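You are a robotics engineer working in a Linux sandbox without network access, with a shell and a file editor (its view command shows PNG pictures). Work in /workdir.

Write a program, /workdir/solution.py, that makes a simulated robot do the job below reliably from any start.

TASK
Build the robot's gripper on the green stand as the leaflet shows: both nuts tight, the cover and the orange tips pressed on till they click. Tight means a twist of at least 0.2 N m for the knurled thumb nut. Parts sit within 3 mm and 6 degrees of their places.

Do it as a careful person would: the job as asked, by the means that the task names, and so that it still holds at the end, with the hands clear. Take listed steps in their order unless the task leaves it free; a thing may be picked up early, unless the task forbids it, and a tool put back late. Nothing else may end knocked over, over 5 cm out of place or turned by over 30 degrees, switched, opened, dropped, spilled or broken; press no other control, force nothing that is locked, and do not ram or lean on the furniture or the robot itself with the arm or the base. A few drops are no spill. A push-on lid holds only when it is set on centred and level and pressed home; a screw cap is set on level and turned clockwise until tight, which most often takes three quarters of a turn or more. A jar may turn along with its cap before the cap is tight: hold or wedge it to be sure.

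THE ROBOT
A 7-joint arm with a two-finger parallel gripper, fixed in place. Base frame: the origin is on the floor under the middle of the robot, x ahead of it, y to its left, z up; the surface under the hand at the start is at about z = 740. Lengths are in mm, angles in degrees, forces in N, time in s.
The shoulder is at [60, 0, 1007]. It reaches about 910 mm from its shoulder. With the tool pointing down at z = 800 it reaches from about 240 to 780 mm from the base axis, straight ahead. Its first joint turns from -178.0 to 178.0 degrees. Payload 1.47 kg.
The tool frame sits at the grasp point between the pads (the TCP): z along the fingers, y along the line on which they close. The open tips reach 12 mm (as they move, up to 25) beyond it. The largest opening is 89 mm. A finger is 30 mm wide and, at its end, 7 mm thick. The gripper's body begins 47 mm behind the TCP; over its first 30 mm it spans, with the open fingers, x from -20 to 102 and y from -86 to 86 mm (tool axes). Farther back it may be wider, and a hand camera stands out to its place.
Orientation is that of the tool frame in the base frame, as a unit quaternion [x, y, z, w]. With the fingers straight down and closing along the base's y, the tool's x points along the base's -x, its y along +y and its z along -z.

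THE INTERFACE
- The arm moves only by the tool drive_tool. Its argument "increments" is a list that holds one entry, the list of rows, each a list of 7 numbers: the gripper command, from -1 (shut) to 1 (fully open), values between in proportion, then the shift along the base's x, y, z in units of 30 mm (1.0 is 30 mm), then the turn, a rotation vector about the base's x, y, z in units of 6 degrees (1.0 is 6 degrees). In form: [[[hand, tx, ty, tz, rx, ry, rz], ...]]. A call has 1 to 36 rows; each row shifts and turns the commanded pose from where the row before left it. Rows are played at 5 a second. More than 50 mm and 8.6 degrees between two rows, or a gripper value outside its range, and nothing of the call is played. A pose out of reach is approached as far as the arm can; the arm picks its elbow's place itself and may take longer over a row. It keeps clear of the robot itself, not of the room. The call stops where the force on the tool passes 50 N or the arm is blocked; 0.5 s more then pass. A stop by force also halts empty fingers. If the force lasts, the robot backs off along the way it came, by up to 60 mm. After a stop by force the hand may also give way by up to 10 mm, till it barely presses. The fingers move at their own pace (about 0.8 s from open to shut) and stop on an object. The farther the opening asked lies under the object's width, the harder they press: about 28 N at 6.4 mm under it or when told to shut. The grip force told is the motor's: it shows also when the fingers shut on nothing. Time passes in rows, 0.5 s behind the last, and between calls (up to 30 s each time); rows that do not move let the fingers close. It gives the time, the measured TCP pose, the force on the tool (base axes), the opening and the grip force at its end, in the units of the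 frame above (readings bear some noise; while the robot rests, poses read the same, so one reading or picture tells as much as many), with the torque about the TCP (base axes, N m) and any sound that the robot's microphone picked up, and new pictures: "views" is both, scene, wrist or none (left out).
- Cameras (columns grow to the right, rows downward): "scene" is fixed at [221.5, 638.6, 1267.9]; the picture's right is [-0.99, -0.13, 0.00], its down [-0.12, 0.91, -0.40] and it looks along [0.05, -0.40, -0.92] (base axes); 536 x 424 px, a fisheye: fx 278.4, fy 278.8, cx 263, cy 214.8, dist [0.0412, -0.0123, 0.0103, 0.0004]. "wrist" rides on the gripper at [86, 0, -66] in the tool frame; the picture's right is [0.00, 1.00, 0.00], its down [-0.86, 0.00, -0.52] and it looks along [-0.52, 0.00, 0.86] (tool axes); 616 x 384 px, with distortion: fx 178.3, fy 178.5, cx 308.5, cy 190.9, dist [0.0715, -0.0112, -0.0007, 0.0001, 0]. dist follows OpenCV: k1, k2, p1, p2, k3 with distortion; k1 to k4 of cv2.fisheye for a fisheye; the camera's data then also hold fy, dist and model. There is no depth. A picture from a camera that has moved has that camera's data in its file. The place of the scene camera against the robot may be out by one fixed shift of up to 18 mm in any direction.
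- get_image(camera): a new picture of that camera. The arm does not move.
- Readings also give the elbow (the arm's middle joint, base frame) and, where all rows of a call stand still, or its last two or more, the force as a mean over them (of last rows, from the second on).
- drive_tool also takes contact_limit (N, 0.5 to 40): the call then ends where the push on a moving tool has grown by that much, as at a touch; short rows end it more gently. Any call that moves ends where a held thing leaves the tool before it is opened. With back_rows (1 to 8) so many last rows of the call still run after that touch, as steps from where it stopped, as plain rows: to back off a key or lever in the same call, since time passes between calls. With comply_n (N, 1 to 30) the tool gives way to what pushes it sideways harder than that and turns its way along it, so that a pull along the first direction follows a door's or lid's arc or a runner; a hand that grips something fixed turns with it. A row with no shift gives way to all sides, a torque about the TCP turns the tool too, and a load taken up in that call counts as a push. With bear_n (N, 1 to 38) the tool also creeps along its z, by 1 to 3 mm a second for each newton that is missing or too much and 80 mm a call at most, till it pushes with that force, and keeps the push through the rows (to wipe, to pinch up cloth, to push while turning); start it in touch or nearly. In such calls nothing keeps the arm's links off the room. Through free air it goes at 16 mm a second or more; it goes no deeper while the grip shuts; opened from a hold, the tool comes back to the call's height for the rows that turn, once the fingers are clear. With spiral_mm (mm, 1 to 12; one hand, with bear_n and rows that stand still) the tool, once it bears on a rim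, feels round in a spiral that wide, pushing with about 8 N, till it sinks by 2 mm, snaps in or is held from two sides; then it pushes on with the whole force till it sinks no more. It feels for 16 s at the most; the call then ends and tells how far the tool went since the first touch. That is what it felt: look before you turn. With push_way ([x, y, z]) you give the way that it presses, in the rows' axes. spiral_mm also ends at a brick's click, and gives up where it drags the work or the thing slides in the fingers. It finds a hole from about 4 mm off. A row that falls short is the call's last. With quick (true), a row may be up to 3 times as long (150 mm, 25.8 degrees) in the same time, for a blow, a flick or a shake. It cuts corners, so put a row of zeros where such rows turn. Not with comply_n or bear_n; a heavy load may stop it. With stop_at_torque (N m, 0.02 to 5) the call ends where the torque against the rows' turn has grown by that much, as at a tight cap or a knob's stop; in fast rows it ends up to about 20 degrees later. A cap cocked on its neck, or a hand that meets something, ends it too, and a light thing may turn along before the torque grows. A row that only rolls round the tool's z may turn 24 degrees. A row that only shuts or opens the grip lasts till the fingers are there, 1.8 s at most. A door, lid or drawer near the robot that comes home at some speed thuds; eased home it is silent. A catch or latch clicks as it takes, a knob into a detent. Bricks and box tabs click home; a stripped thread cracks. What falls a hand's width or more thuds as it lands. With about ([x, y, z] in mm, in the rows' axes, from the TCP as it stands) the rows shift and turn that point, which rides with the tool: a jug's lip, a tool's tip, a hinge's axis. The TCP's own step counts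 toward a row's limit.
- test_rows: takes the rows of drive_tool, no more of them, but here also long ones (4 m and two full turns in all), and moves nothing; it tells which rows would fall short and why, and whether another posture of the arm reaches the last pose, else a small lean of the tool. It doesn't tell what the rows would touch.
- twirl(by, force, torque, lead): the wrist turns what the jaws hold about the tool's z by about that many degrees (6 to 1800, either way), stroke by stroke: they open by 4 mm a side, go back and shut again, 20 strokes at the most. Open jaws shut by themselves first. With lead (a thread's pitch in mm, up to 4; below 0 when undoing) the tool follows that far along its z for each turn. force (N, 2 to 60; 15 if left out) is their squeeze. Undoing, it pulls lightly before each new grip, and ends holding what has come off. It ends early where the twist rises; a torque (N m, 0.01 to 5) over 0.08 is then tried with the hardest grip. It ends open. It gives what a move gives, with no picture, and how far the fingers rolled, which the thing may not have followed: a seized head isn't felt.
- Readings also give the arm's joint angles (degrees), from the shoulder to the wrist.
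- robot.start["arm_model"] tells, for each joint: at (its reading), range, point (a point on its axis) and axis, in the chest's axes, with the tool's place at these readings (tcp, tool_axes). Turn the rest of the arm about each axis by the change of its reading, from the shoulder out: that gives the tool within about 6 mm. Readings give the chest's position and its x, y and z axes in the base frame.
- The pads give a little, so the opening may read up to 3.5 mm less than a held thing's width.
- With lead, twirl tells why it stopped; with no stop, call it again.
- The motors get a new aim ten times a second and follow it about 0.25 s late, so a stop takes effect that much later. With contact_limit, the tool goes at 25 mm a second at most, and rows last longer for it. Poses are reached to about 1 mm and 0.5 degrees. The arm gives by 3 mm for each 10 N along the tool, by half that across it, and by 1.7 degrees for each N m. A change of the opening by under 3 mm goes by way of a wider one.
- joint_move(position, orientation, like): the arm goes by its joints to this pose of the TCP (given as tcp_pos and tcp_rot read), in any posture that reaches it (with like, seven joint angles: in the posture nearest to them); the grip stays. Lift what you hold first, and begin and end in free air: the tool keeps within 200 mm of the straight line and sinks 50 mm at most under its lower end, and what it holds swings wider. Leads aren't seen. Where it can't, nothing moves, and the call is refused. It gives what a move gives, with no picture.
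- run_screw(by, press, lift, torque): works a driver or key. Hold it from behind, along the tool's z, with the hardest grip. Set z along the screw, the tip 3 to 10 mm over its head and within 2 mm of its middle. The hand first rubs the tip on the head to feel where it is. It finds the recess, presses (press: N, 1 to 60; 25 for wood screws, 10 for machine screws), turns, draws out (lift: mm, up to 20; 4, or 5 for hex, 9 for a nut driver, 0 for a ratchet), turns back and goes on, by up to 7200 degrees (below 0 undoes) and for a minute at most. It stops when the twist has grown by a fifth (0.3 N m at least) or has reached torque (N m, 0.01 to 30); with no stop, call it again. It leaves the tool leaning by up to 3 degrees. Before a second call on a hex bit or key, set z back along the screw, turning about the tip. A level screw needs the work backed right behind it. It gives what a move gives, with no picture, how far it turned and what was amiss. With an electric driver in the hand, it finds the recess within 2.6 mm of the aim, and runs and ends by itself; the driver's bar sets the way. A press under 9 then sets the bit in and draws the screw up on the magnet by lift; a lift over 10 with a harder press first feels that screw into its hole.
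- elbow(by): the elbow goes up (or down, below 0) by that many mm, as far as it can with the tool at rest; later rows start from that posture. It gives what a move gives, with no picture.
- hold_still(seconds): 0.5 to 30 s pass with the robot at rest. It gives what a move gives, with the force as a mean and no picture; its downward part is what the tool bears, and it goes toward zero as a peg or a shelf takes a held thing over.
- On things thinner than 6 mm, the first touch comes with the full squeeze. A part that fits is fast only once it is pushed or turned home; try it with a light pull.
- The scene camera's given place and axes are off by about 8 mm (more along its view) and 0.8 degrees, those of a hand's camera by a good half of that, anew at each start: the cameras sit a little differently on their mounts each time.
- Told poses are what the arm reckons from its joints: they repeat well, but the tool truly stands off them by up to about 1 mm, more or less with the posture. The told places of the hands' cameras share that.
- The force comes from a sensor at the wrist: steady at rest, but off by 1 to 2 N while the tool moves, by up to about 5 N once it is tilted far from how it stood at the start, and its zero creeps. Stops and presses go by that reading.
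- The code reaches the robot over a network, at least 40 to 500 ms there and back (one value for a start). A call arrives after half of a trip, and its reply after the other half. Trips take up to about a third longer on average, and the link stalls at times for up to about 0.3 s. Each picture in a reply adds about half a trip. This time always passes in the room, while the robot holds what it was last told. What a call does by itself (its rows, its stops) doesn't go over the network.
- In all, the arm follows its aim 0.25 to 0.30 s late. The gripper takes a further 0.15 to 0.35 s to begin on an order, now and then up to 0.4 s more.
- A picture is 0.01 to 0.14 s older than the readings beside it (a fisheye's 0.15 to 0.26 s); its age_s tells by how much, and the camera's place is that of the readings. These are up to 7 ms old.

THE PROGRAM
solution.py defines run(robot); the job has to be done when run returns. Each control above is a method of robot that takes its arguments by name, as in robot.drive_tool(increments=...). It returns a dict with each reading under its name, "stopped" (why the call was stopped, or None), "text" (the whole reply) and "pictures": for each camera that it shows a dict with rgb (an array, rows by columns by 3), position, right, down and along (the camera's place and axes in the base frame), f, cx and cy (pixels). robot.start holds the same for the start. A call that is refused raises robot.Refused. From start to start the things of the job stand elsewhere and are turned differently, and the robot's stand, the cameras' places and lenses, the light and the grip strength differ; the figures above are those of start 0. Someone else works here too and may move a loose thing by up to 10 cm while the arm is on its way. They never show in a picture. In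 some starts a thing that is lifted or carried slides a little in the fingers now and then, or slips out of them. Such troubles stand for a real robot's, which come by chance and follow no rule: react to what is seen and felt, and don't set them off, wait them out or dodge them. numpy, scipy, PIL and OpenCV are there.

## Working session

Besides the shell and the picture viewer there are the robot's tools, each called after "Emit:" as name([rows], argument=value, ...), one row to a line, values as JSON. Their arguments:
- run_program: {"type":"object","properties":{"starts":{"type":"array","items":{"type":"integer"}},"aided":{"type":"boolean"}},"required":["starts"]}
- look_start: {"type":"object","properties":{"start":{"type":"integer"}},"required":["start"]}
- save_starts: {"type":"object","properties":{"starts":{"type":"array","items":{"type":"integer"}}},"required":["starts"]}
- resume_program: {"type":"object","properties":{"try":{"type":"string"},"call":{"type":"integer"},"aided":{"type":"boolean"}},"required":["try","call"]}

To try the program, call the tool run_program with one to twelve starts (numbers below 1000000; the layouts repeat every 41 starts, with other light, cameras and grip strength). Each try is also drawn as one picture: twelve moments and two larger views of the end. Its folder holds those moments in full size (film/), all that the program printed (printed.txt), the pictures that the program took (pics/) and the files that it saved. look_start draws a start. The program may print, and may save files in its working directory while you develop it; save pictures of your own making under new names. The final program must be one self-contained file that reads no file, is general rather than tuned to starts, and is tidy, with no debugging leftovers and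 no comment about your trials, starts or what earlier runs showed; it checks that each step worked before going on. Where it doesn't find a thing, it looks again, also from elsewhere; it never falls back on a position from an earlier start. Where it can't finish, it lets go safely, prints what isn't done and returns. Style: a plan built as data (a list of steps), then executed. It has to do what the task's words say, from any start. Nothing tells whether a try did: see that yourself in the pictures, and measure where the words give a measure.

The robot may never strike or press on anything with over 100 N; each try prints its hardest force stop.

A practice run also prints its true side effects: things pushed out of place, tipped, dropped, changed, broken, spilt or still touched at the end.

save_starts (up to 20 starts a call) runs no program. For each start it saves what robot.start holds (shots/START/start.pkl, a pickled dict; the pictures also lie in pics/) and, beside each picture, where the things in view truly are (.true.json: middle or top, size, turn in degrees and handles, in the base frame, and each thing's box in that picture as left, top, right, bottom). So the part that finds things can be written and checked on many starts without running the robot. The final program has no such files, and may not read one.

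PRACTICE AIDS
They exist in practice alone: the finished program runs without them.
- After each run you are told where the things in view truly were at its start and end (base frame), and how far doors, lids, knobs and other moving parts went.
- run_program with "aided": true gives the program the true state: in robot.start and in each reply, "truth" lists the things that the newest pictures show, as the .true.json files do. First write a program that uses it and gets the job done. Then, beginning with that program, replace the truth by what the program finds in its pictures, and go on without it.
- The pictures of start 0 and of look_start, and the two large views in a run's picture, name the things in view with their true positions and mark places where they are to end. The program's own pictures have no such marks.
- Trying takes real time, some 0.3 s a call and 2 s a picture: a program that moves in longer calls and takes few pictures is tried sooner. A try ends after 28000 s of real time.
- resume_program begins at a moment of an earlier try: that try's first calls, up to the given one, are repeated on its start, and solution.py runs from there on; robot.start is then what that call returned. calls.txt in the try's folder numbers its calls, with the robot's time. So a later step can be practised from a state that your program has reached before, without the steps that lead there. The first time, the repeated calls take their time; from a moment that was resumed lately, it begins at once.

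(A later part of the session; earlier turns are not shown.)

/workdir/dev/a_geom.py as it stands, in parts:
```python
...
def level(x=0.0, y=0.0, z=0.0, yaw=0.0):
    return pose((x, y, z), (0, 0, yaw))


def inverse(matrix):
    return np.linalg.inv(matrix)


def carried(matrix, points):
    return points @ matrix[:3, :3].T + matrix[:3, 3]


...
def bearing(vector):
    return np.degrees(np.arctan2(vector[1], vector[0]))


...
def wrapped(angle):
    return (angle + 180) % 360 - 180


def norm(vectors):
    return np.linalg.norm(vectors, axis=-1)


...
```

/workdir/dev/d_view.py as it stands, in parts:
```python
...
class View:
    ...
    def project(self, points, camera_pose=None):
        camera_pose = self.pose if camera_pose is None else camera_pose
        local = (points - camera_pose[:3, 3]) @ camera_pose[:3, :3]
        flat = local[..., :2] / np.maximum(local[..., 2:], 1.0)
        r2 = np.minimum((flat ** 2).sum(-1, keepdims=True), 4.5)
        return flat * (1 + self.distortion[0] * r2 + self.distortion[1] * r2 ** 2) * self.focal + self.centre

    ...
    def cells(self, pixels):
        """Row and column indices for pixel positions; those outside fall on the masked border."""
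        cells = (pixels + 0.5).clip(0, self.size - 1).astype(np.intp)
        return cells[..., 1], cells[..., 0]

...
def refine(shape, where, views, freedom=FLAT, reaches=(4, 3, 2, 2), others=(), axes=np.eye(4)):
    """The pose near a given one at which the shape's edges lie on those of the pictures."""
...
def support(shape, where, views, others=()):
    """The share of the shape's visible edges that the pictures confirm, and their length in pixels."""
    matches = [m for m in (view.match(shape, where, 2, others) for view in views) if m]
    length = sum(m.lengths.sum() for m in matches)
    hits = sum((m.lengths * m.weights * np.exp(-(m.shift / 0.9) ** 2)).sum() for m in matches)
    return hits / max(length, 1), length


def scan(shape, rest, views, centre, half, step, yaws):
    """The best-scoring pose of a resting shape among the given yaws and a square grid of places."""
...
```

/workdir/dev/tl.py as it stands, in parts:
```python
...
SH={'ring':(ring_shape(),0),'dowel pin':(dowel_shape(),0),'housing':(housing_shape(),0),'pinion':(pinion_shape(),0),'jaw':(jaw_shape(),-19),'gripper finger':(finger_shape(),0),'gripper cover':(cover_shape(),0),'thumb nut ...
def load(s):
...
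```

```bash
cd /workdir/dev && cat > t_mos.py <<'EOF'
from tl import *
ims=[]
for s in map(int,sys.argv[1:]):
    D,V,S,P,T=load(s); G=carried(S,np.stack(np.meshgrid(np.arange(-520,760,1.5),np.arange(420,-300,-1.5),[0]),-1)[:,:,0])
    acc=0;W=1e-9; cnt=1e-9; wood=0
    for v in V[1:]:
        uv=v.project(G).astype(np.float32); c=v.cells(uv); o=v.open[c]; d=G-v.eye; cs=-d[...,2]/norm(d); w=o*(cs*200/norm(d))**8
        acc=acc+cv2.remap(v.rgb[:,:,::-1].astype(np.float32),uv,None,cv2.INTER_LINEAR)*w[...,None]; W=W+w
        w2=o*(cs>0.5); cnt=cnt+w2; wood=wood+w2*v.colours['wood'][c]
    a=(255*(acc/W[...,None]/255).clip(0,1)**0.75).astype(np.uint8); b=cv2.cvtColor((255*wood/cnt).astype(np.uint8),cv2.COLOR_GRAY2BGR); b[cnt<0.5]=(0,0,120)
    ims.append(np.hstack([a,b]))
cv2.imwrite('../tmp/a.png',np.vstack(ims))
EOF
python t_mos.py 1 23 34
```

```text
(no output)
```

View /workdir/tmp/a.png

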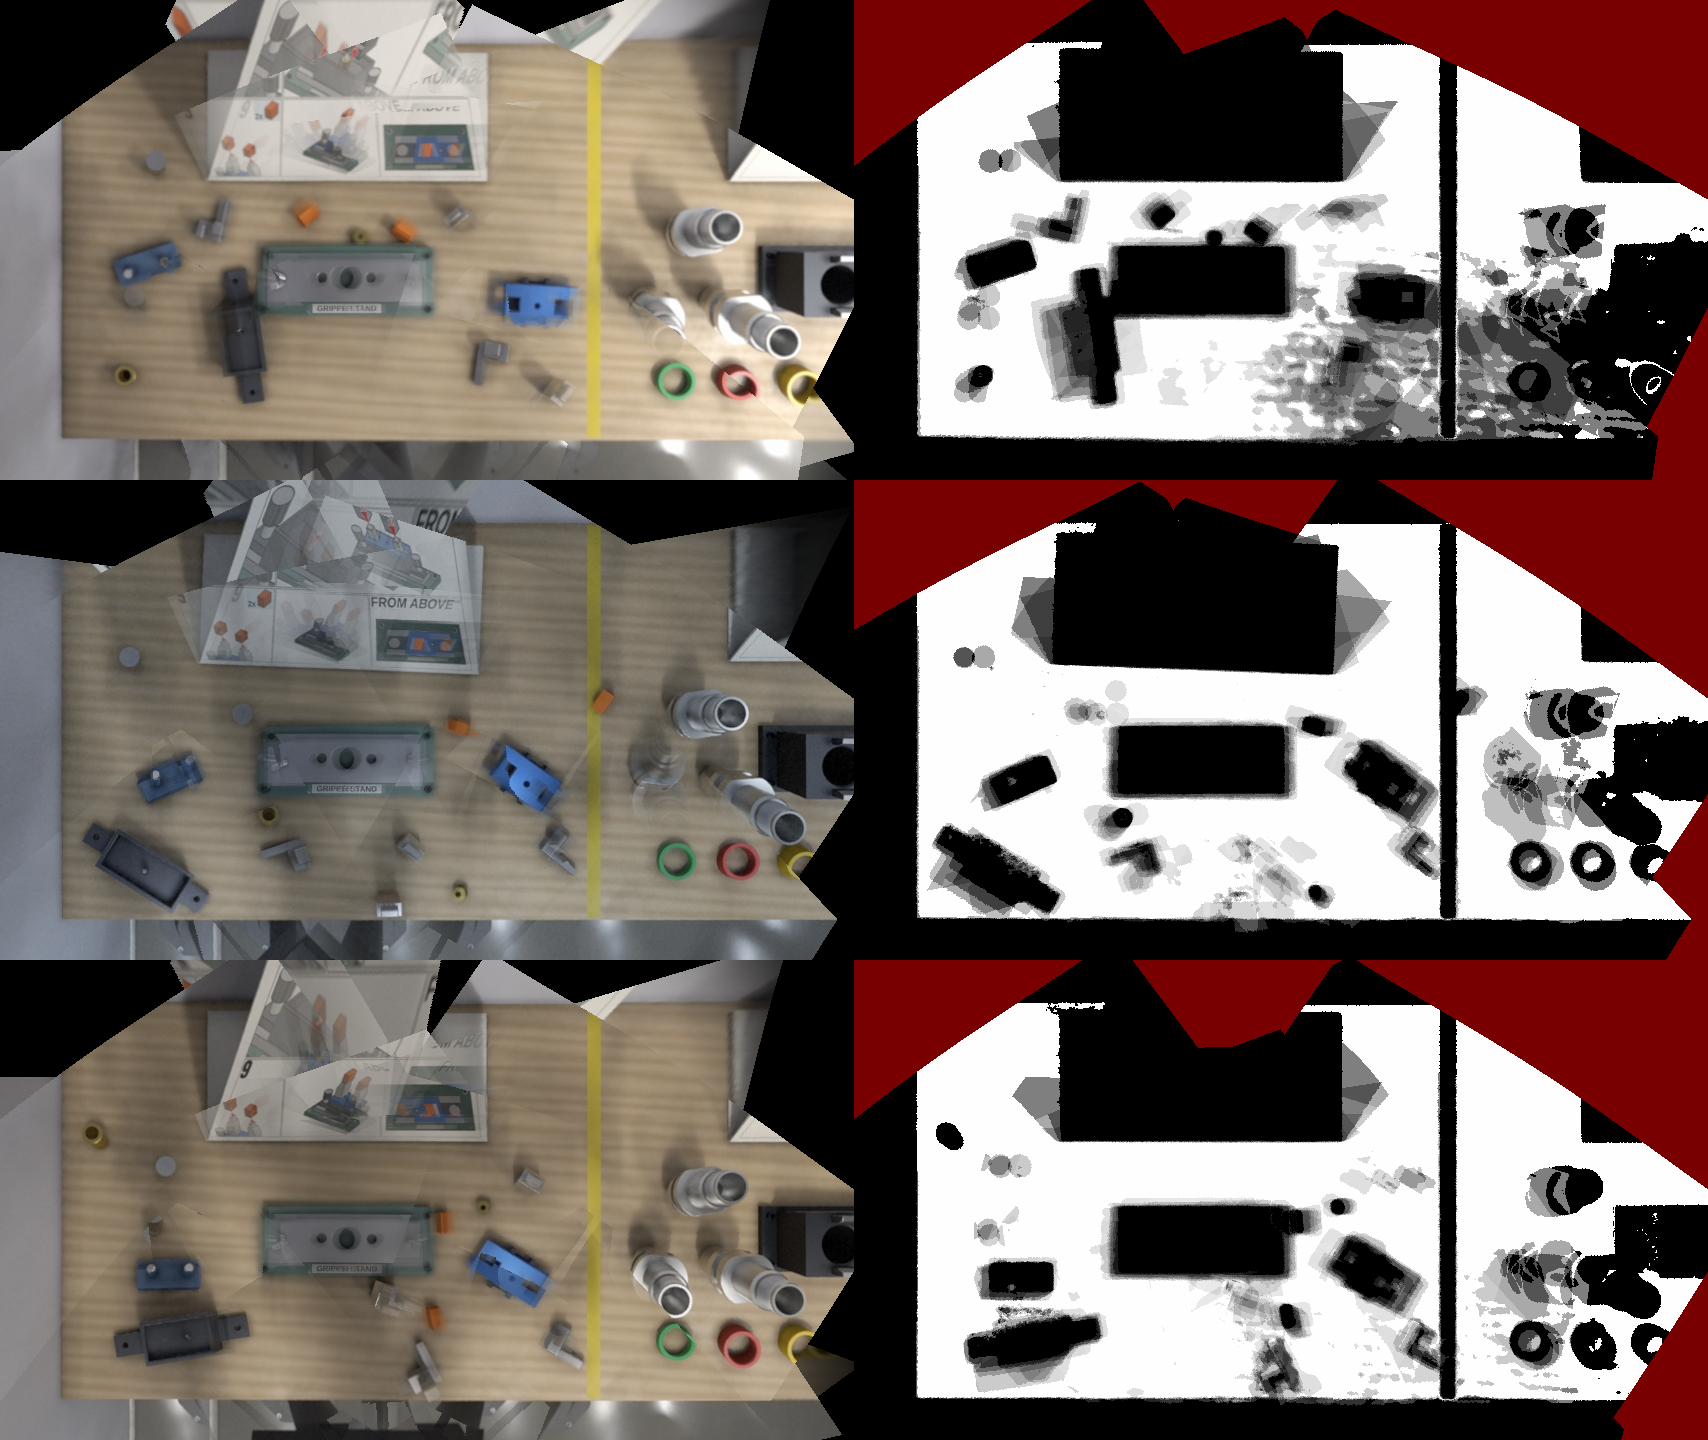

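```bash
cd /workdir/dev && cat > t_det.py <<'EOF'
from tl import *
KINDS={'ring':('brass',0,0,[14,28]),'pinion':('brass',0,0,[13]),'housing':('black',180,0,[10,26]),'jaw':('grey',360,0,[13,43]),'gripper finger':('grey',360,0,[40,62]),'gripper cover':('blue',180,12,[20]),'thumb nut':('grey',0,0,[36]),'grip tip':('orange',180,0,[22]),'dowel block':('blue',180,0,[17])}
def hull(views,colour,pts):
    num=0;den=0.05
    for v in views:
        c=v.cells(v.project(pts)); d=pts-v.eye; w=v.open[c]*(-d[...,2]/norm(d))**3; num=num+w*v.colours[colour][c]; den=den+w
    return num/den
def nearest(views,p,n):
    def merit(v):
        q=p+np.array([[0,0,0],[20,0,0],[-20,0,0],[0,20,0],[0,-20,0]]); d=p-v.eye
        return v.open[v.cells(v.project(q))].mean()**2*(-d[2]/norm(d))/norm(d)
    return sorted(views,key=merit)[::-1][:n]
def tint(shape,w,views,colour):
    p=carried(w,shape.filling); a=b=0
    for v in views:
        c=v.cells(v.project(p)); a+=(v.colours[colour][c]&v.open[c]).sum(); b+=v.open[c].sum()
    return a/max(b,1)
if __name__=='__main__':
  for s in map(int,sys.argv[1:]):
    D,V,S,P,T=load(s); V=V[1:]; t0=time.time(); print('start',s)
    L=np.stack(np.meshgrid(np.arange(-430,560,3.),np.arange(-240,300,3.),[0]),-1)[:,:,0]; G=carried(S,L)
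    allowed=~((np.abs(L[...,0])<122)&(np.abs(L[...,1])<47))&~((np.abs(L[...,0])<210)&(L[...,1]>135))
    for k,(col,sym,z0,hs) in KINDS.items():
        sh=SH[k][0]; size=min(np.ptp(sh.corners,axis=0)[:2]); 
        m=np.max([cv2.GaussianBlur(hull(V,col,G+UP*h)*allowed,(0,0),(size/4 if col!='grey' else 4)/3) for h in hs],0)
        seeds=np.argwhere((m==ndimage.maximum_filter(m,9))&(m>0.3)); seeds=sorted(seeds,key=lambda q:-m[tuple(q)])[:14 if col=='grey' else 5]
        out=[]
        for q in seeds:
            p=G[tuple(q)]; vs=nearest(V,p+UP*20,5); half={'jaw':30,'housing':40}.get(k,16)
            yaws=np.arange(0,sym,min(12,200/sh.radius)) if sym else [0]
            sc,w=scan(sh,level(z=TABLE+z0),vs[:4],p,half,2.5,yaws); w=refine(sh,w,vs,FLAT if sym else SLIDE); su,ln=support(sh,w,vs)
            e=min([(norm((w-q2)[:2,3]),wrapped((bearing(w[:,0])-bearing(q2[:,0]))*360/sym)*sym/360 if sym else 0) for kk,_,q2 in P if kk==k],default=(999,0))
            out.append((su,ln,tint(sh,w,vs,col),m[tuple(q)],e,carried(inverse(S),w[:3,3])))
        out.sort(key=lambda o:-o[0]); print(' %-14s'%k,' | '.join('%s%.2f t%.2f m%.2f %s'%('*' if o[4][0]<4 and abs(o[4][1])<8 else ' ',o[0],o[2],o[3],o[5][:2].round().astype(int)) for o in out[:5]))
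    print(time.time()-t0)
EOF
python t_det.py 1 14 23 27 30 34
```

```text
start 1
 ring           *0.42 t0.81 m0.72 [-327 -141] |  0.20 t0.51 m0.60 [18 56] |  0.13 t0.50 m0.71 [375 240] |  0.10 t0.37 m0.63 [375 167] |  0.09 t0.06 m0.57 [392 120]
 pinion         *0.41 t0.95 m0.84 [19 62] |  0.23 t0.93 m0.84 [-330 -139] |  0.22 t0.81 m0.78 [371 269] |  0.18 t0.72 m0.70 [371 230] |  0.13 t0.71 m0.72 [371 175]
 housing        *0.41 t0.89 m0.96 [-153  -82] |  0.11 t0.06 m0.35 [554  74] |  0.09 t0.05 m0.44 [ -56 -200] |  0.09 t0.14 m0.48 [  15 -215] |  0.05 t0.11 m0.31 [545 162]
 jaw            *0.47 t0.94 m0.98 [ 220 -108] |  0.23 t0.84 m0.98 [-151  -35] |  0.22 t0.97 m0.99 [-141 -125] |  0.22 t0.97 m0.98 [-141 -125] |  0.22 t0.79 m0.99 [-146  -32]
 gripper finger *0.48 t0.57 m0.97 [173  91] |  0.22 t0.97 m0.98 [-161  -47] |  0.21 t0.98 m0.98 [-135 -125] |  0.21 t0.95 m0.98 [-139  -92] |  0.16 t0.99 m0.97 [ 197 -255]
 gripper cover  *0.51 t0.91 m0.92 [282 -30] |  0.18 t0.48 m0.76 [-304   30]
 thumb nut      *0.51 t0.68 m0.97 [-312  -39] |  0.27 t0.93 m0.96 [ 223 -109] |  0.23 t0.99 m0.98 [-168  -45] |  0.19 t0.99 m0.98 [-134 -120] |  0.18 t1.00 m0.98 [-142 -114]
 grip tip       *0.63 t1.00 m0.97 [-59  95] | *0.56 t0.99 m0.98 [81 70]
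 dowel block    *0.56 t0.86 m0.87 [-298   25] |  0.41 t0.76 m0.79 [-288   28] |  0.30 t0.86 m0.97 [288 -22]
33.94422793388367
start 14
 ring           *0.46 t0.86 m0.83 [ -29 -166] |  0.18 t0.13 m0.62 [368 106] |  0.13 t0.48 m0.67 [367 280] |  0.10 t0.45 m0.68 [375  42] |  0.08 t0.32 m0.63 [375 173]
 pinion         *0.44 t0.95 m0.79 [-23 -66] |  0.32 t0.02 m0.73 [365 102] |  0.32 t0.96 m0.93 [ -25 -166] |  0.26 t0.74 m0.74 [371 273] |  0.17 t0.80 m0.77 [371  47]
 housing        *0.48 t0.92 m0.95 [-180  -85] | *0.48 t0.91 m0.95 [-180  -85] |  0.12 t0.06 m0.40 [-101 -206] |  0.12 t0.51 m0.46 [  11 -248] |  0.08 t0.04 m0.33 [ 133 -200]
 jaw            *0.57 t0.91 m0.98 [-25  67] | *0.50 t0.84 m0.98 [-106 -143] |  0.22 t0.49 m0.99 [-152    4] |  0.21 t0.77 m0.99 [-161  -40] |  0.21 t0.97 m0.99 [-188 -122]
 gripper finger  0.25 t0.41 m0.97 [456 -13] |  0.24 t0.99 m0.98 [-184 -121] |  0.22 t0.94 m0.98 [-196  -94] |  0.21 t0.23 m0.99 [-24  45] |  0.21 t0.97 m0.98 [-165  -45]
 gripper cover  *0.51 t0.92 m0.92 [246 -46] |  0.24 t0.37 m0.76 [-305 -146]
 thumb nut      *0.55 t0.85 m0.98 [84 58] | *0.45 t0.70 m0.97 [-249  140] |  0.23 t0.92 m0.98 [-27  66] |  0.21 t1.00 m0.98 [-174 -126] |  0.19 t1.00 m0.98 [-191  -88]
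 grip tip       *0.60 t0.98 m0.96 [376 100] | *0.56 t0.99 m0.96 [ 120 -150]
 dowel block    *0.52 t0.88 m0.89 [-297 -139] |  0.34 t0.88 m0.97 [248 -37]
36.80622124671936
start 23
 ring           *0.60 t0.89 m0.80 [-117  -86] |  0.21 t0.46 m0.68 [374 115] |  0.21 t0.31 m0.70 [375  56] |  0.17 t0.55 m0.71 [373 258] |  0.17 t0.50 m0.70 [367 288]
 pinion         *0.61 t0.93 m0.83 [ 171 -196] |  0.27 t0.79 m0.88 [-130  -84] |  0.23 t0.81 m0.80 [371 256] |  0.17 t0.70 m0.78 [371 -25] |  0.16 t0.74 m0.78 [371  18]
 housing        *0.58 t0.89 m0.93 [-300 -160] |  0.16 t0.16 m0.35 [  62 -245] |  0.14 t0.21 m0.31 [-131 -247] |  0.13 t0.04 m0.31 [-119 -154]
 jaw             0.30 t0.76 m0.98 [-228 -195] |  0.29 t0.76 m0.98 [-229 -194] |  0.28 t0.80 m0.98 [-253 -173] |  0.27 t0.34 m0.97 [  57 -212] |  0.27 t0.71 m0.98 [-249 -170]
 gripper finger  0.30 t0.97 m0.98 [-268 -181] |  0.25 t0.30 m0.97 [433 -16] |  0.21 t0.64 m0.97 [  64 -231] |  0.19 t0.53 m0.97 [-245 -219] |  0.19 t0.40 m0.97 [-144   69]
 gripper cover  *0.76 t0.90 m0.92 [266 -27] |  0.24 t0.59 m0.72 [-267  -23]
 thumb nut      *0.74 t0.72 m0.98 [-151   68] |  0.27 t0.25 m0.98 [-264 -145] |  0.22 t0.77 m0.98 [  -4 -233] |  0.22 t0.75 m0.97 [  -4 -232] |  0.22 t0.93 m0.97 [ 137 -244]
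 grip tip       *0.76 t1.00 m0.97 [168  51] | *0.71 t0.99 m0.96 [384  86]
 dowel block    *0.55 t0.86 m0.84 [-267  -31] |  0.41 t0.77 m0.82 [-256  -26] |  0.27 t0.85 m0.97 [266 -37]
37.24191379547119
start 27
 ring           *0.69 t0.78 m0.80 [  64 -210] |  0.18 t0.04 m0.66 [393 258] |  0.13 t0.42 m0.58 [373  71] |  0.13 t0.33 m0.61 [374 167] |  0.12 t0.33 m0.63 [374 120]
 pinion         *0.60 t0.94 m0.76 [ -90 -123] |  0.34 t0.99 m0.93 [  61 -207] |  0.20 t0.74 m0.73 [370 260] |  0.20 t0.66 m0.72 [370 180] |  0.17 t0.66 m0.73 [371 110]
 housing        *0.67 t0.86 m0.94 [-300 -157] | *0.66 t0.88 m0.92 [-300 -157] |  0.25 t0.12 m0.43 [-34  59] |  0.19 t0.52 m0.47 [  26 -253] |  0.15 t0.43 m0.46 [  17 -248]
 jaw             0.31 t0.77 m0.98 [-210 -147] |  0.31 t0.81 m0.99 [-74  83] |  0.29 t0.83 m0.99 [-29  87] |  0.28 t0.86 m0.98 [-180   62] |  0.27 t0.61 m0.99 [ 36 102]
 gripper finger  0.36 t0.78 m0.99 [-74  92] |  0.31 t0.90 m0.97 [-302 -164] |  0.30 t0.98 m0.97 [-283 -169] |  0.30 t0.70 m0.97 [-151 -214] |  0.30 t0.83 m0.97 [-336 -145]
 gripper cover  *0.60 t0.88 m0.92 [221 -39] |  0.33 t0.16 m0.34 [ 92 116] |  0.25 t0.52 m0.74 [-266  -10]
 thumb nut      *0.79 t0.83 m0.99 [ -8 -74] | *0.58 t0.62 m0.97 [-334  -84] |  0.34 t0.89 m0.97 [-342 -149] |  0.33 t0.91 m0.98 [-309 -148] |  0.25 t0.91 m0.99 [-19 102]
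 grip tip       *0.77 t0.99 m0.97 [ 42 -98] | *0.71 t0.99 m0.97 [ 121 -133]
 dowel block    *0.63 t0.85 m0.86 [-261  -16] |  0.45 t0.83 m0.85 [-254  -15] |  0.34 t0.79 m0.97 [218 -49] |  0.31 t0.23 m0.44 [ 84 122]
34.88117289543152
start 30
 ring           *0.63 t0.83 m0.87 [-214 -199] |  0.15 t0.58 m0.70 [374 244] |  0.12 t0.48 m0.66 [374 151] |  0.12 t0.52 m0.71 [375 251] |  0.10 t0.28 m0.78 [375  15]
 pinion         *0.55 t0.96 m0.86 [121  93] |  0.30 t0.86 m0.96 [-225 -207] |  0.25 t0.77 m0.78 [372 258] |  0.19 t0.76 m0.76 [371 147] |  0.14 t0.55 m0.85 [355  17]
 housing        *0.62 t0.84 m0.91 [-178 -121] | *0.60 t0.79 m0.92 [-177 -121] |  0.16 t0.69 m0.41 [ -41 -266] |  0.16 t0.40 m0.32 [ 159 -267] |  0.14 t0.74 m0.43 [  59 -275]
 jaw            *0.69 t0.91 m0.98 [ 157 -190] | *0.63 t0.92 m0.98 [  80 -120] |  0.28 t0.54 m0.98 [ 8 60] |  0.28 t0.93 m0.99 [-151 -140] |  0.26 t0.65 m0.99 [-153 -158]
 gripper finger  0.24 t0.97 m0.99 [-167 -123] |  0.22 t0.96 m0.99 [-142 -128] |  0.22 t0.86 m0.97 [  80 -124] |  0.22 t0.99 m0.97 [-102 -252] |  0.19 t0.20 m0.99 [ 9 49]
 gripper cover  *0.60 t0.88 m0.92 [ 268 -105] |  0.27 t0.40 m0.73 [-307    9]
 thumb nut      *0.79 t0.91 m0.99 [11 66] | *0.48 t0.71 m0.98 [-180   62] |  0.48 t0.95 m0.97 [ 157 -191] |  0.26 t0.93 m0.99 [-179 -110] |  0.24 t1.00 m0.99 [-139 -131]
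 grip tip       *0.74 t1.00 m0.98 [-69 100] | *0.66 t0.99 m0.97 [147 -63] |  0.38 t0.12 m0.32 [ 569 -139]
 dowel block    *0.55 t0.85 m0.84 [-307   17] |  0.38 t0.79 m0.87 [-294   16] |  0.28 t0.86 m0.97 [280 -95]
33.56620764732361
start 34
 ring           *0.63 t0.88 m0.85 [-371  149] |  0.12 t0.43 m0.70 [374 118] |  0.11 t0.47 m0.67 [373 148] |  0.10 t0.31 m0.77 [374  14] |  0.10 t0.55 m0.70 [367 228]
 pinion         *0.52 t0.94 m0.81 [205  49] |  0.37 t1.00 m0.93 [-378  155] |  0.27 t0.80 m0.78 [371 244] |  0.15 t0.76 m0.89 [370  11] |  0.15 t0.30 m0.79 [353 104]
 housing        *0.59 t0.93 m0.96 [-246 -143] |  0.15 t0.75 m0.43 [  65 -275] |  0.15 t0.22 m0.31 [ 151 -239] |  0.14 t0.63 m0.39 [ -52 -266]
 jaw            *0.63 t0.84 m0.97 [ 114 -201] | *0.63 t0.77 m0.96 [ 114 -201] |  0.29 t0.34 m0.97 [ 42 -55] |  0.23 t0.92 m0.99 [-203 -157] |  0.23 t0.96 m0.99 [-210 -157]
 gripper finger  0.27 t0.99 m0.98 [-255 -162] |  0.24 t0.93 m0.98 [-186 -129] |  0.22 t0.99 m0.97 [ -99 -252] |  0.19 t0.75 m0.97 [ 110 -217] |  0.17 t0.97 m0.97 [ 222 -252]
 gripper cover  *0.54 t0.88 m0.92 [245 -48] |  0.25 t0.58 m0.73 [-274  -46]
 thumb nut      *0.54 t0.63 m0.97 [-273  103] |  0.26 t1.00 m0.98 [-246 -158] |  0.23 t0.75 m0.97 [  98 -219] |  0.21 t0.96 m0.98 [-184 -125] |  0.15 t0.99 m0.97 [-101 -243]
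 grip tip       *0.64 t0.95 m0.98 [141  28] | *0.61 t0.99 m0.97 [ 129 -114]
 dowel block    *0.64 t0.87 m0.84 [-268  -56] |  0.42 t0.76 m0.83 [-253  -55] |  0.27 t0.80 m0.98 [247 -39]
33.86399745941162
```

```bash
cd /workdir; ls; ls dev tmp runs | head -120; wc -l dev/*.py solution.py
```

```text
dev
pics
runs
shots
solution.py
start0
tmp
dev:
__pycache__
a_geom.py
b_shapes.py
c_hand.py
d_view.py
e_arm.py
t_det.py
t_mos.py
t_ortho.py
t_stand.py
tl.py

runs:
002_start1
004_start1
005_start24
006_start24
007_start24
008_start24
009_start24
010_start24
011_start24
012_start24
013_start24
014_start24
015_start1
015_start14
015_start23
015_start27
015_start30
015_start34

tmp:
__pycache__
a.png
all.pkl
b.png
base.py
c.png
c2.py
c3.py
cam.py
chk.py
chroma.py
crops.py
ef.py
fing.png
fing.py
lay.png
lay.py
lay2.py
leaf.py
leafA.png
leafB.png
m1.py
m2.py
m3.py
m4.py
m_scene0.png
m_scene1.png
m_wrist0.png
m_wrist1.png
models.py
mont.py
mont2.py
mount24.npy
proto.py
run_a.py
run_b.py
run_c.py
run_d.py
stands.pkl
tab.py
w.py
   54 dev/a_geom.py
  170 dev/b_shapes.py
   19 dev/c_hand.py
  247 dev/d_view.py
   84 dev/e_arm.py
   35 dev/t_det.py
   12 dev/t_mos.py
   14 dev/t_ortho.py
   32 dev/t_stand.py
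   26 dev/tl.py
   30 solution.py
  723 total
```

```bash
cd /workdir/dev; cat a_geom.py b_shapes.py c_hand.py
```

```text
import cv2
import numpy as np
from scipy import ndimage
from scipy.spatial import ConvexHull
from scipy.spatial.transform import Rotation

TABLE = 740.0
UP = np.array([0.0, 0.0, 1.0])


# ---------------------------------------------------------------- poses (4 x 4 matrices, mm and degrees)

def pose(at=(0, 0, 0), turn=(0, 0, 0)):
    """The pose at a point, turned by a rotation vector."""
    matrix = np.eye(4)
    matrix[:3, :3] = cv2.Rodrigues(np.radians(np.asarray(turn, float)))[0]
    matrix[:3, 3] = at
    return matrix


def level(x=0.0, y=0.0, z=0.0, yaw=0.0):
    return pose((x, y, z), (0, 0, yaw))


def inverse(matrix):
    return np.linalg.inv(matrix)


def carried(matrix, points):
    return points @ matrix[:3, :3].T + matrix[:3, 3]


def turn_of(matrix):
    return Rotation.from_matrix(matrix[:3, :3]).as_rotvec(degrees=True)


def bearing(vector):
    return np.degrees(np.arctan2(vector[1], vector[0]))


def heading(angle):
    return np.array([np.cos(np.radians(angle)), np.sin(np.radians(angle)), 0.0])


def wrapped(angle):
    return (angle + 180) % 360 - 180


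def norm(vectors):
    return np.linalg.norm(vectors, axis=-1)


def angle_between(a, b):
    return np.degrees(np.arccos(np.clip(a @ b, -1, 1)))
from a_geom import *
# ---------------------------------------------------------------- shapes

def span(x0, x1, y0, y1):
    return np.array([[x0, y0], [x1, y0], [x1, y1], [x0, y1]], float)


def oblong(length, width, x=0.0):
    return span(x - length / 2, x + length / 2, -width / 2, width / 2)


def disc(radius, x=0.0, y=0.0, corners=24):
    angles = np.arange(corners) * 2 * np.pi / corners
    return np.column_stack([x + radius * np.cos(angles), y + radius * np.sin(angles)])


def at_height(outline, z):
    return np.column_stack([outline, np.full(len(outline), float(z))])


class Shape:
    """A rigid thing as sample points on its edges and as convex solids, with the origin in the middle of its foot."""

    def __init__(self, step=2.5):
        self.step = step
        self.samples = np.zeros((0, 9))     # point, tangent, and the wall's normal for a round wall's outline
        self.solids = []
        self.planes = []

    def line(self, a, b, wall=(0, 0, 0)):
        a, b = np.asarray(a, float), np.asarray(b, float)
        count = max(1, round(norm(b - a) / self.step))
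        points = a + np.outer((np.arange(count) + 0.5) / count, b - a)
        rest = np.tile([*(b - a) / count, *wall], (count, 1))
        self.samples = np.vstack([self.samples, np.hstack([points, rest])])
        return self

    def loop(self, outline, z):
        corners = at_height(outline, z)
        for a, b in zip(corners, np.roll(corners, -1, 0)):
            self.line(a, b)
        return self

    def circle(self, radius, z, x=0.0, y=0.0):
        count = max(12, round(2 * np.pi * radius / self.step))
        ring = disc(1, corners=count)
        tangents = at_height(ring[:, ::-1] * [-1, 1] * 2 * np.pi * radius / count, 0)
        rows = np.hstack([at_height(ring * radius + [x, y], z), tangents, 0 * tangents])
        self.samples = np.vstack([self.samples, rows])
        return self

    def solid(self, outline, z0, z1, top=None):
        corners = np.vstack([at_height(outline, z0), at_height(outline if top is None else top, z1)])
        self.solids.append(corners)
        self.planes.append(np.unique(ConvexHull(corners).equations.round(5), axis=0))
        return self

    def uprights(self, outline, z0, z1, top=None):
        for a, b in zip(at_height(outline, z0), at_height(outline if top is None else top, z1)):
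            self.line(a, b)
        return self

    def block(self, outline, z0, z1):
        return self.loop(outline, z0).loop(outline, z1).uprights(outline, z0, z1).solid(outline, z0, z1)

    def barrel(self, radius, z0, z1, x=0.0, y=0.0):
        for u, v in disc(1, corners=48):
            self.line((x + radius * u, y + radius * v, z0), (x + radius * u, y + radius * v, z1), (u, v, 0))
        return self.solid(disc(radius, x, y, 16), z0, z1)

    def cylinder(self, radius, z0, z1):
        return self.barrel(radius, z0, z1).circle(radius, z0).circle(radius, z1)

    def finish(self):
        self.points, self.tangents, self.walls = np.hsplit(self.samples, 3)
        self.corners = np.vstack(self.solids)
        low, high = self.corners.min(0), self.corners.max(0)
        self.middle = (low + high) / 2
        self.radius = norm(self.corners - self.middle).max()
        cloud = np.random.default_rng(0).uniform(low, high, (600, 3))
        inside = np.any([(cloud @ p[:, :3].T + p[:, 3] < 0).all(1) for p in self.planes], axis=0)
        self.filling = cloud[inside][:60]
        return self

    def hides(self, points, eye):
        """Which points lie behind this shape as seen from the eye, all in the shape's frame."""
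        hidden = np.zeros(len(points), bool)
        for planes in self.planes:
            out = points @ planes[:, :3].T + planes[:, 3] + 0.4
            rate = (eye - points) @ planes[:, :3].T
            crossing = -out / np.where(rate == 0, 1e-9, rate)
            hidden |= np.where(rate < 0, crossing, 0).max(1).clip(0) < np.where(rate >= 0, crossing, 1).min(1)
        return hidden

    def shown(self, eye):
        """Indices of the edge samples that an eye in the shape's frame sees."""
        sight = (eye - self.points)[:, :2]
        index = np.flatnonzero(np.abs((sight * self.walls[:, :2]).sum(1)) <= 0.066 * norm(sight))
        return index[~self.hides(self.points[index], eye)]


def stand_shape():
    shape = Shape(4).block(oblong(249, 99), 0, 15).block(oblong(204.4, 60.3), 15, 29.8).circle(14.2, 29.8)
    for side in (-1, 1):
        shape.circle(6.3, 29.8, 36 * side).barrel(3.8, 29.8, 47, 85 * side)
    return shape.finish()


def dowel_shape():
    return Shape(2).barrel(6, 1.5, 32.5).circle(4.6, 0).circle(4.6, 34).solid(disc(4.6, corners=8), 0, 34).finish()


def ring_shape():
    return Shape().cylinder(14, 0.6, 27).circle(9, 0).circle(9, 28).solid(disc(13), 0, 28).finish()


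def housing_shape():
    body, pocket = oblong(114, 56), oblong(104, 44)
    shape = Shape(3.5).loop(body, 0).loop(body, 40).uprights(body, 0, 40).solid(body, 0, 26)
    shape.loop(pocket, 40).loop(pocket, 26).barrel(4, 26, 46).circle(3.5, 46.5)
    for side in (-1, 1):
        shape.solid(span(-57, 57, 22 * side, 28 * side), 0, 40).solid(span(52 * side, 57 * side, -28, 28), 0, 40)
        shape.block(span(57 * side, 100 * side, -16, 16), 0, 10).circle(4.7, 10, 85 * side)
    return shape.finish()


def nut_shape():
    return Shape().cylinder(12.75, 16, 36).barrel(7.8, 0, 16).circle(7.8, 0).circle(4, 0).finish()


def pinion_shape():
    return Shape(2).cylinder(9.5, 0, 13).circle(4.1, 0).circle(4.1, 13).finish()


def jaw_shape():
    foot = np.array([[50, -21.3], [50, -10.3], [12, -10.3], [12, 21.3], [-12, 21.3], [-12, -21.3]])
    post, cap = oblong(16, 20), oblong(13, 17)
    shape = Shape().loop(foot, 0).loop(foot, 13).uprights(foot, 0, 13)
    shape.solid(span(-12, 50, -21.3, -10.3), 0, 13).solid(oblong(24, 42.6), 0, 13)
    return shape.block(post, 13, 42).loop(cap, 43.5).solid(post, 42, 43.5, cap).finish()


def cover_shape():
    shape = Shape(3.5).block(oblong(114, 56), 0, 8)
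    for z in (0, 8):
        shape.loop(oblong(25.2, 21.2, -36), z).loop(oblong(25.2, 21.2, 36), z).circle(4.5, z)
    return shape.finish()


def finger_shape():
    foot, neck, tenon, cap = oblong(26, 30), span(-3, 13, -15, 15), oblong(8, 20, 6), oblong(5.6, 17.6, 6)
    shape = Shape().loop(foot, 0).loop(oblong(17.5, 21.5), 0).uprights(foot, 0, 26).solid(foot, 0, 26)
    shape.line((-13, -15, 26), (-13, 15, 26)).uprights(foot, 26, 47, neck).loop(neck, 47).solid(foot, 26, 47, neck)
    return shape.block(tenon, 47, 60.8).loop(cap, 62).solid(tenon, 60.8, 62, cap).finish()


def tip_shape():
    return Shape().block(oblong(18, 30), 0, 22).loop(oblong(9, 21), 0).finish()


def holder_shape():
    return Shape(3.5).block(oblong(90, 40), 0, 17).circle(6.3, 17, -24).circle(6.3, 17, 24).finish()


def leaflet_shape():
    shape = Shape(8).solid(span(-210, 210, 0, 193), 0, 265, span(-210, 210, 190, 193))
    corners = [(-210, 0, 0), (210, 0, 0), (210, 190, 265), (-210, 190, 265)]
    for a, b in zip(corners, corners[1:] + corners[:1]):
        shape.line(a, b)
    return shape.finish()
from b_shapes import *
# ---------------------------------------------------------------- the hand

def tip_reach(opening):
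    """How far the fingertips stand beyond the TCP: the fingers swing on 55 mm links."""
    return np.sqrt(55 ** 2 - (opening / 2 - 9) ** 2) - 30.04


def finger_solids(opening):
    """Convex hulls of the pads and their linkages, in the tool frame."""
    end, inner = tip_reach(opening), opening / 2
    levels = [(0, 15, 0, 7), (33, 16, 0, 14), (48, 19, 0, 27), (70, 20, -2, 38)]
    solids = []
    for side in (-1, 1):
        rings = [at_height(span(-x, x, side * (inner + near), side * (inner + far)), end - back)
                 for back, x, near, far in levels]
        solids += [np.vstack(pair) for pair in zip(rings, rings[1:])]
        solids.append(np.vstack([rings[-1], at_height(span(-20, 20, 0, side * 50), -95)]))
    return solids
```

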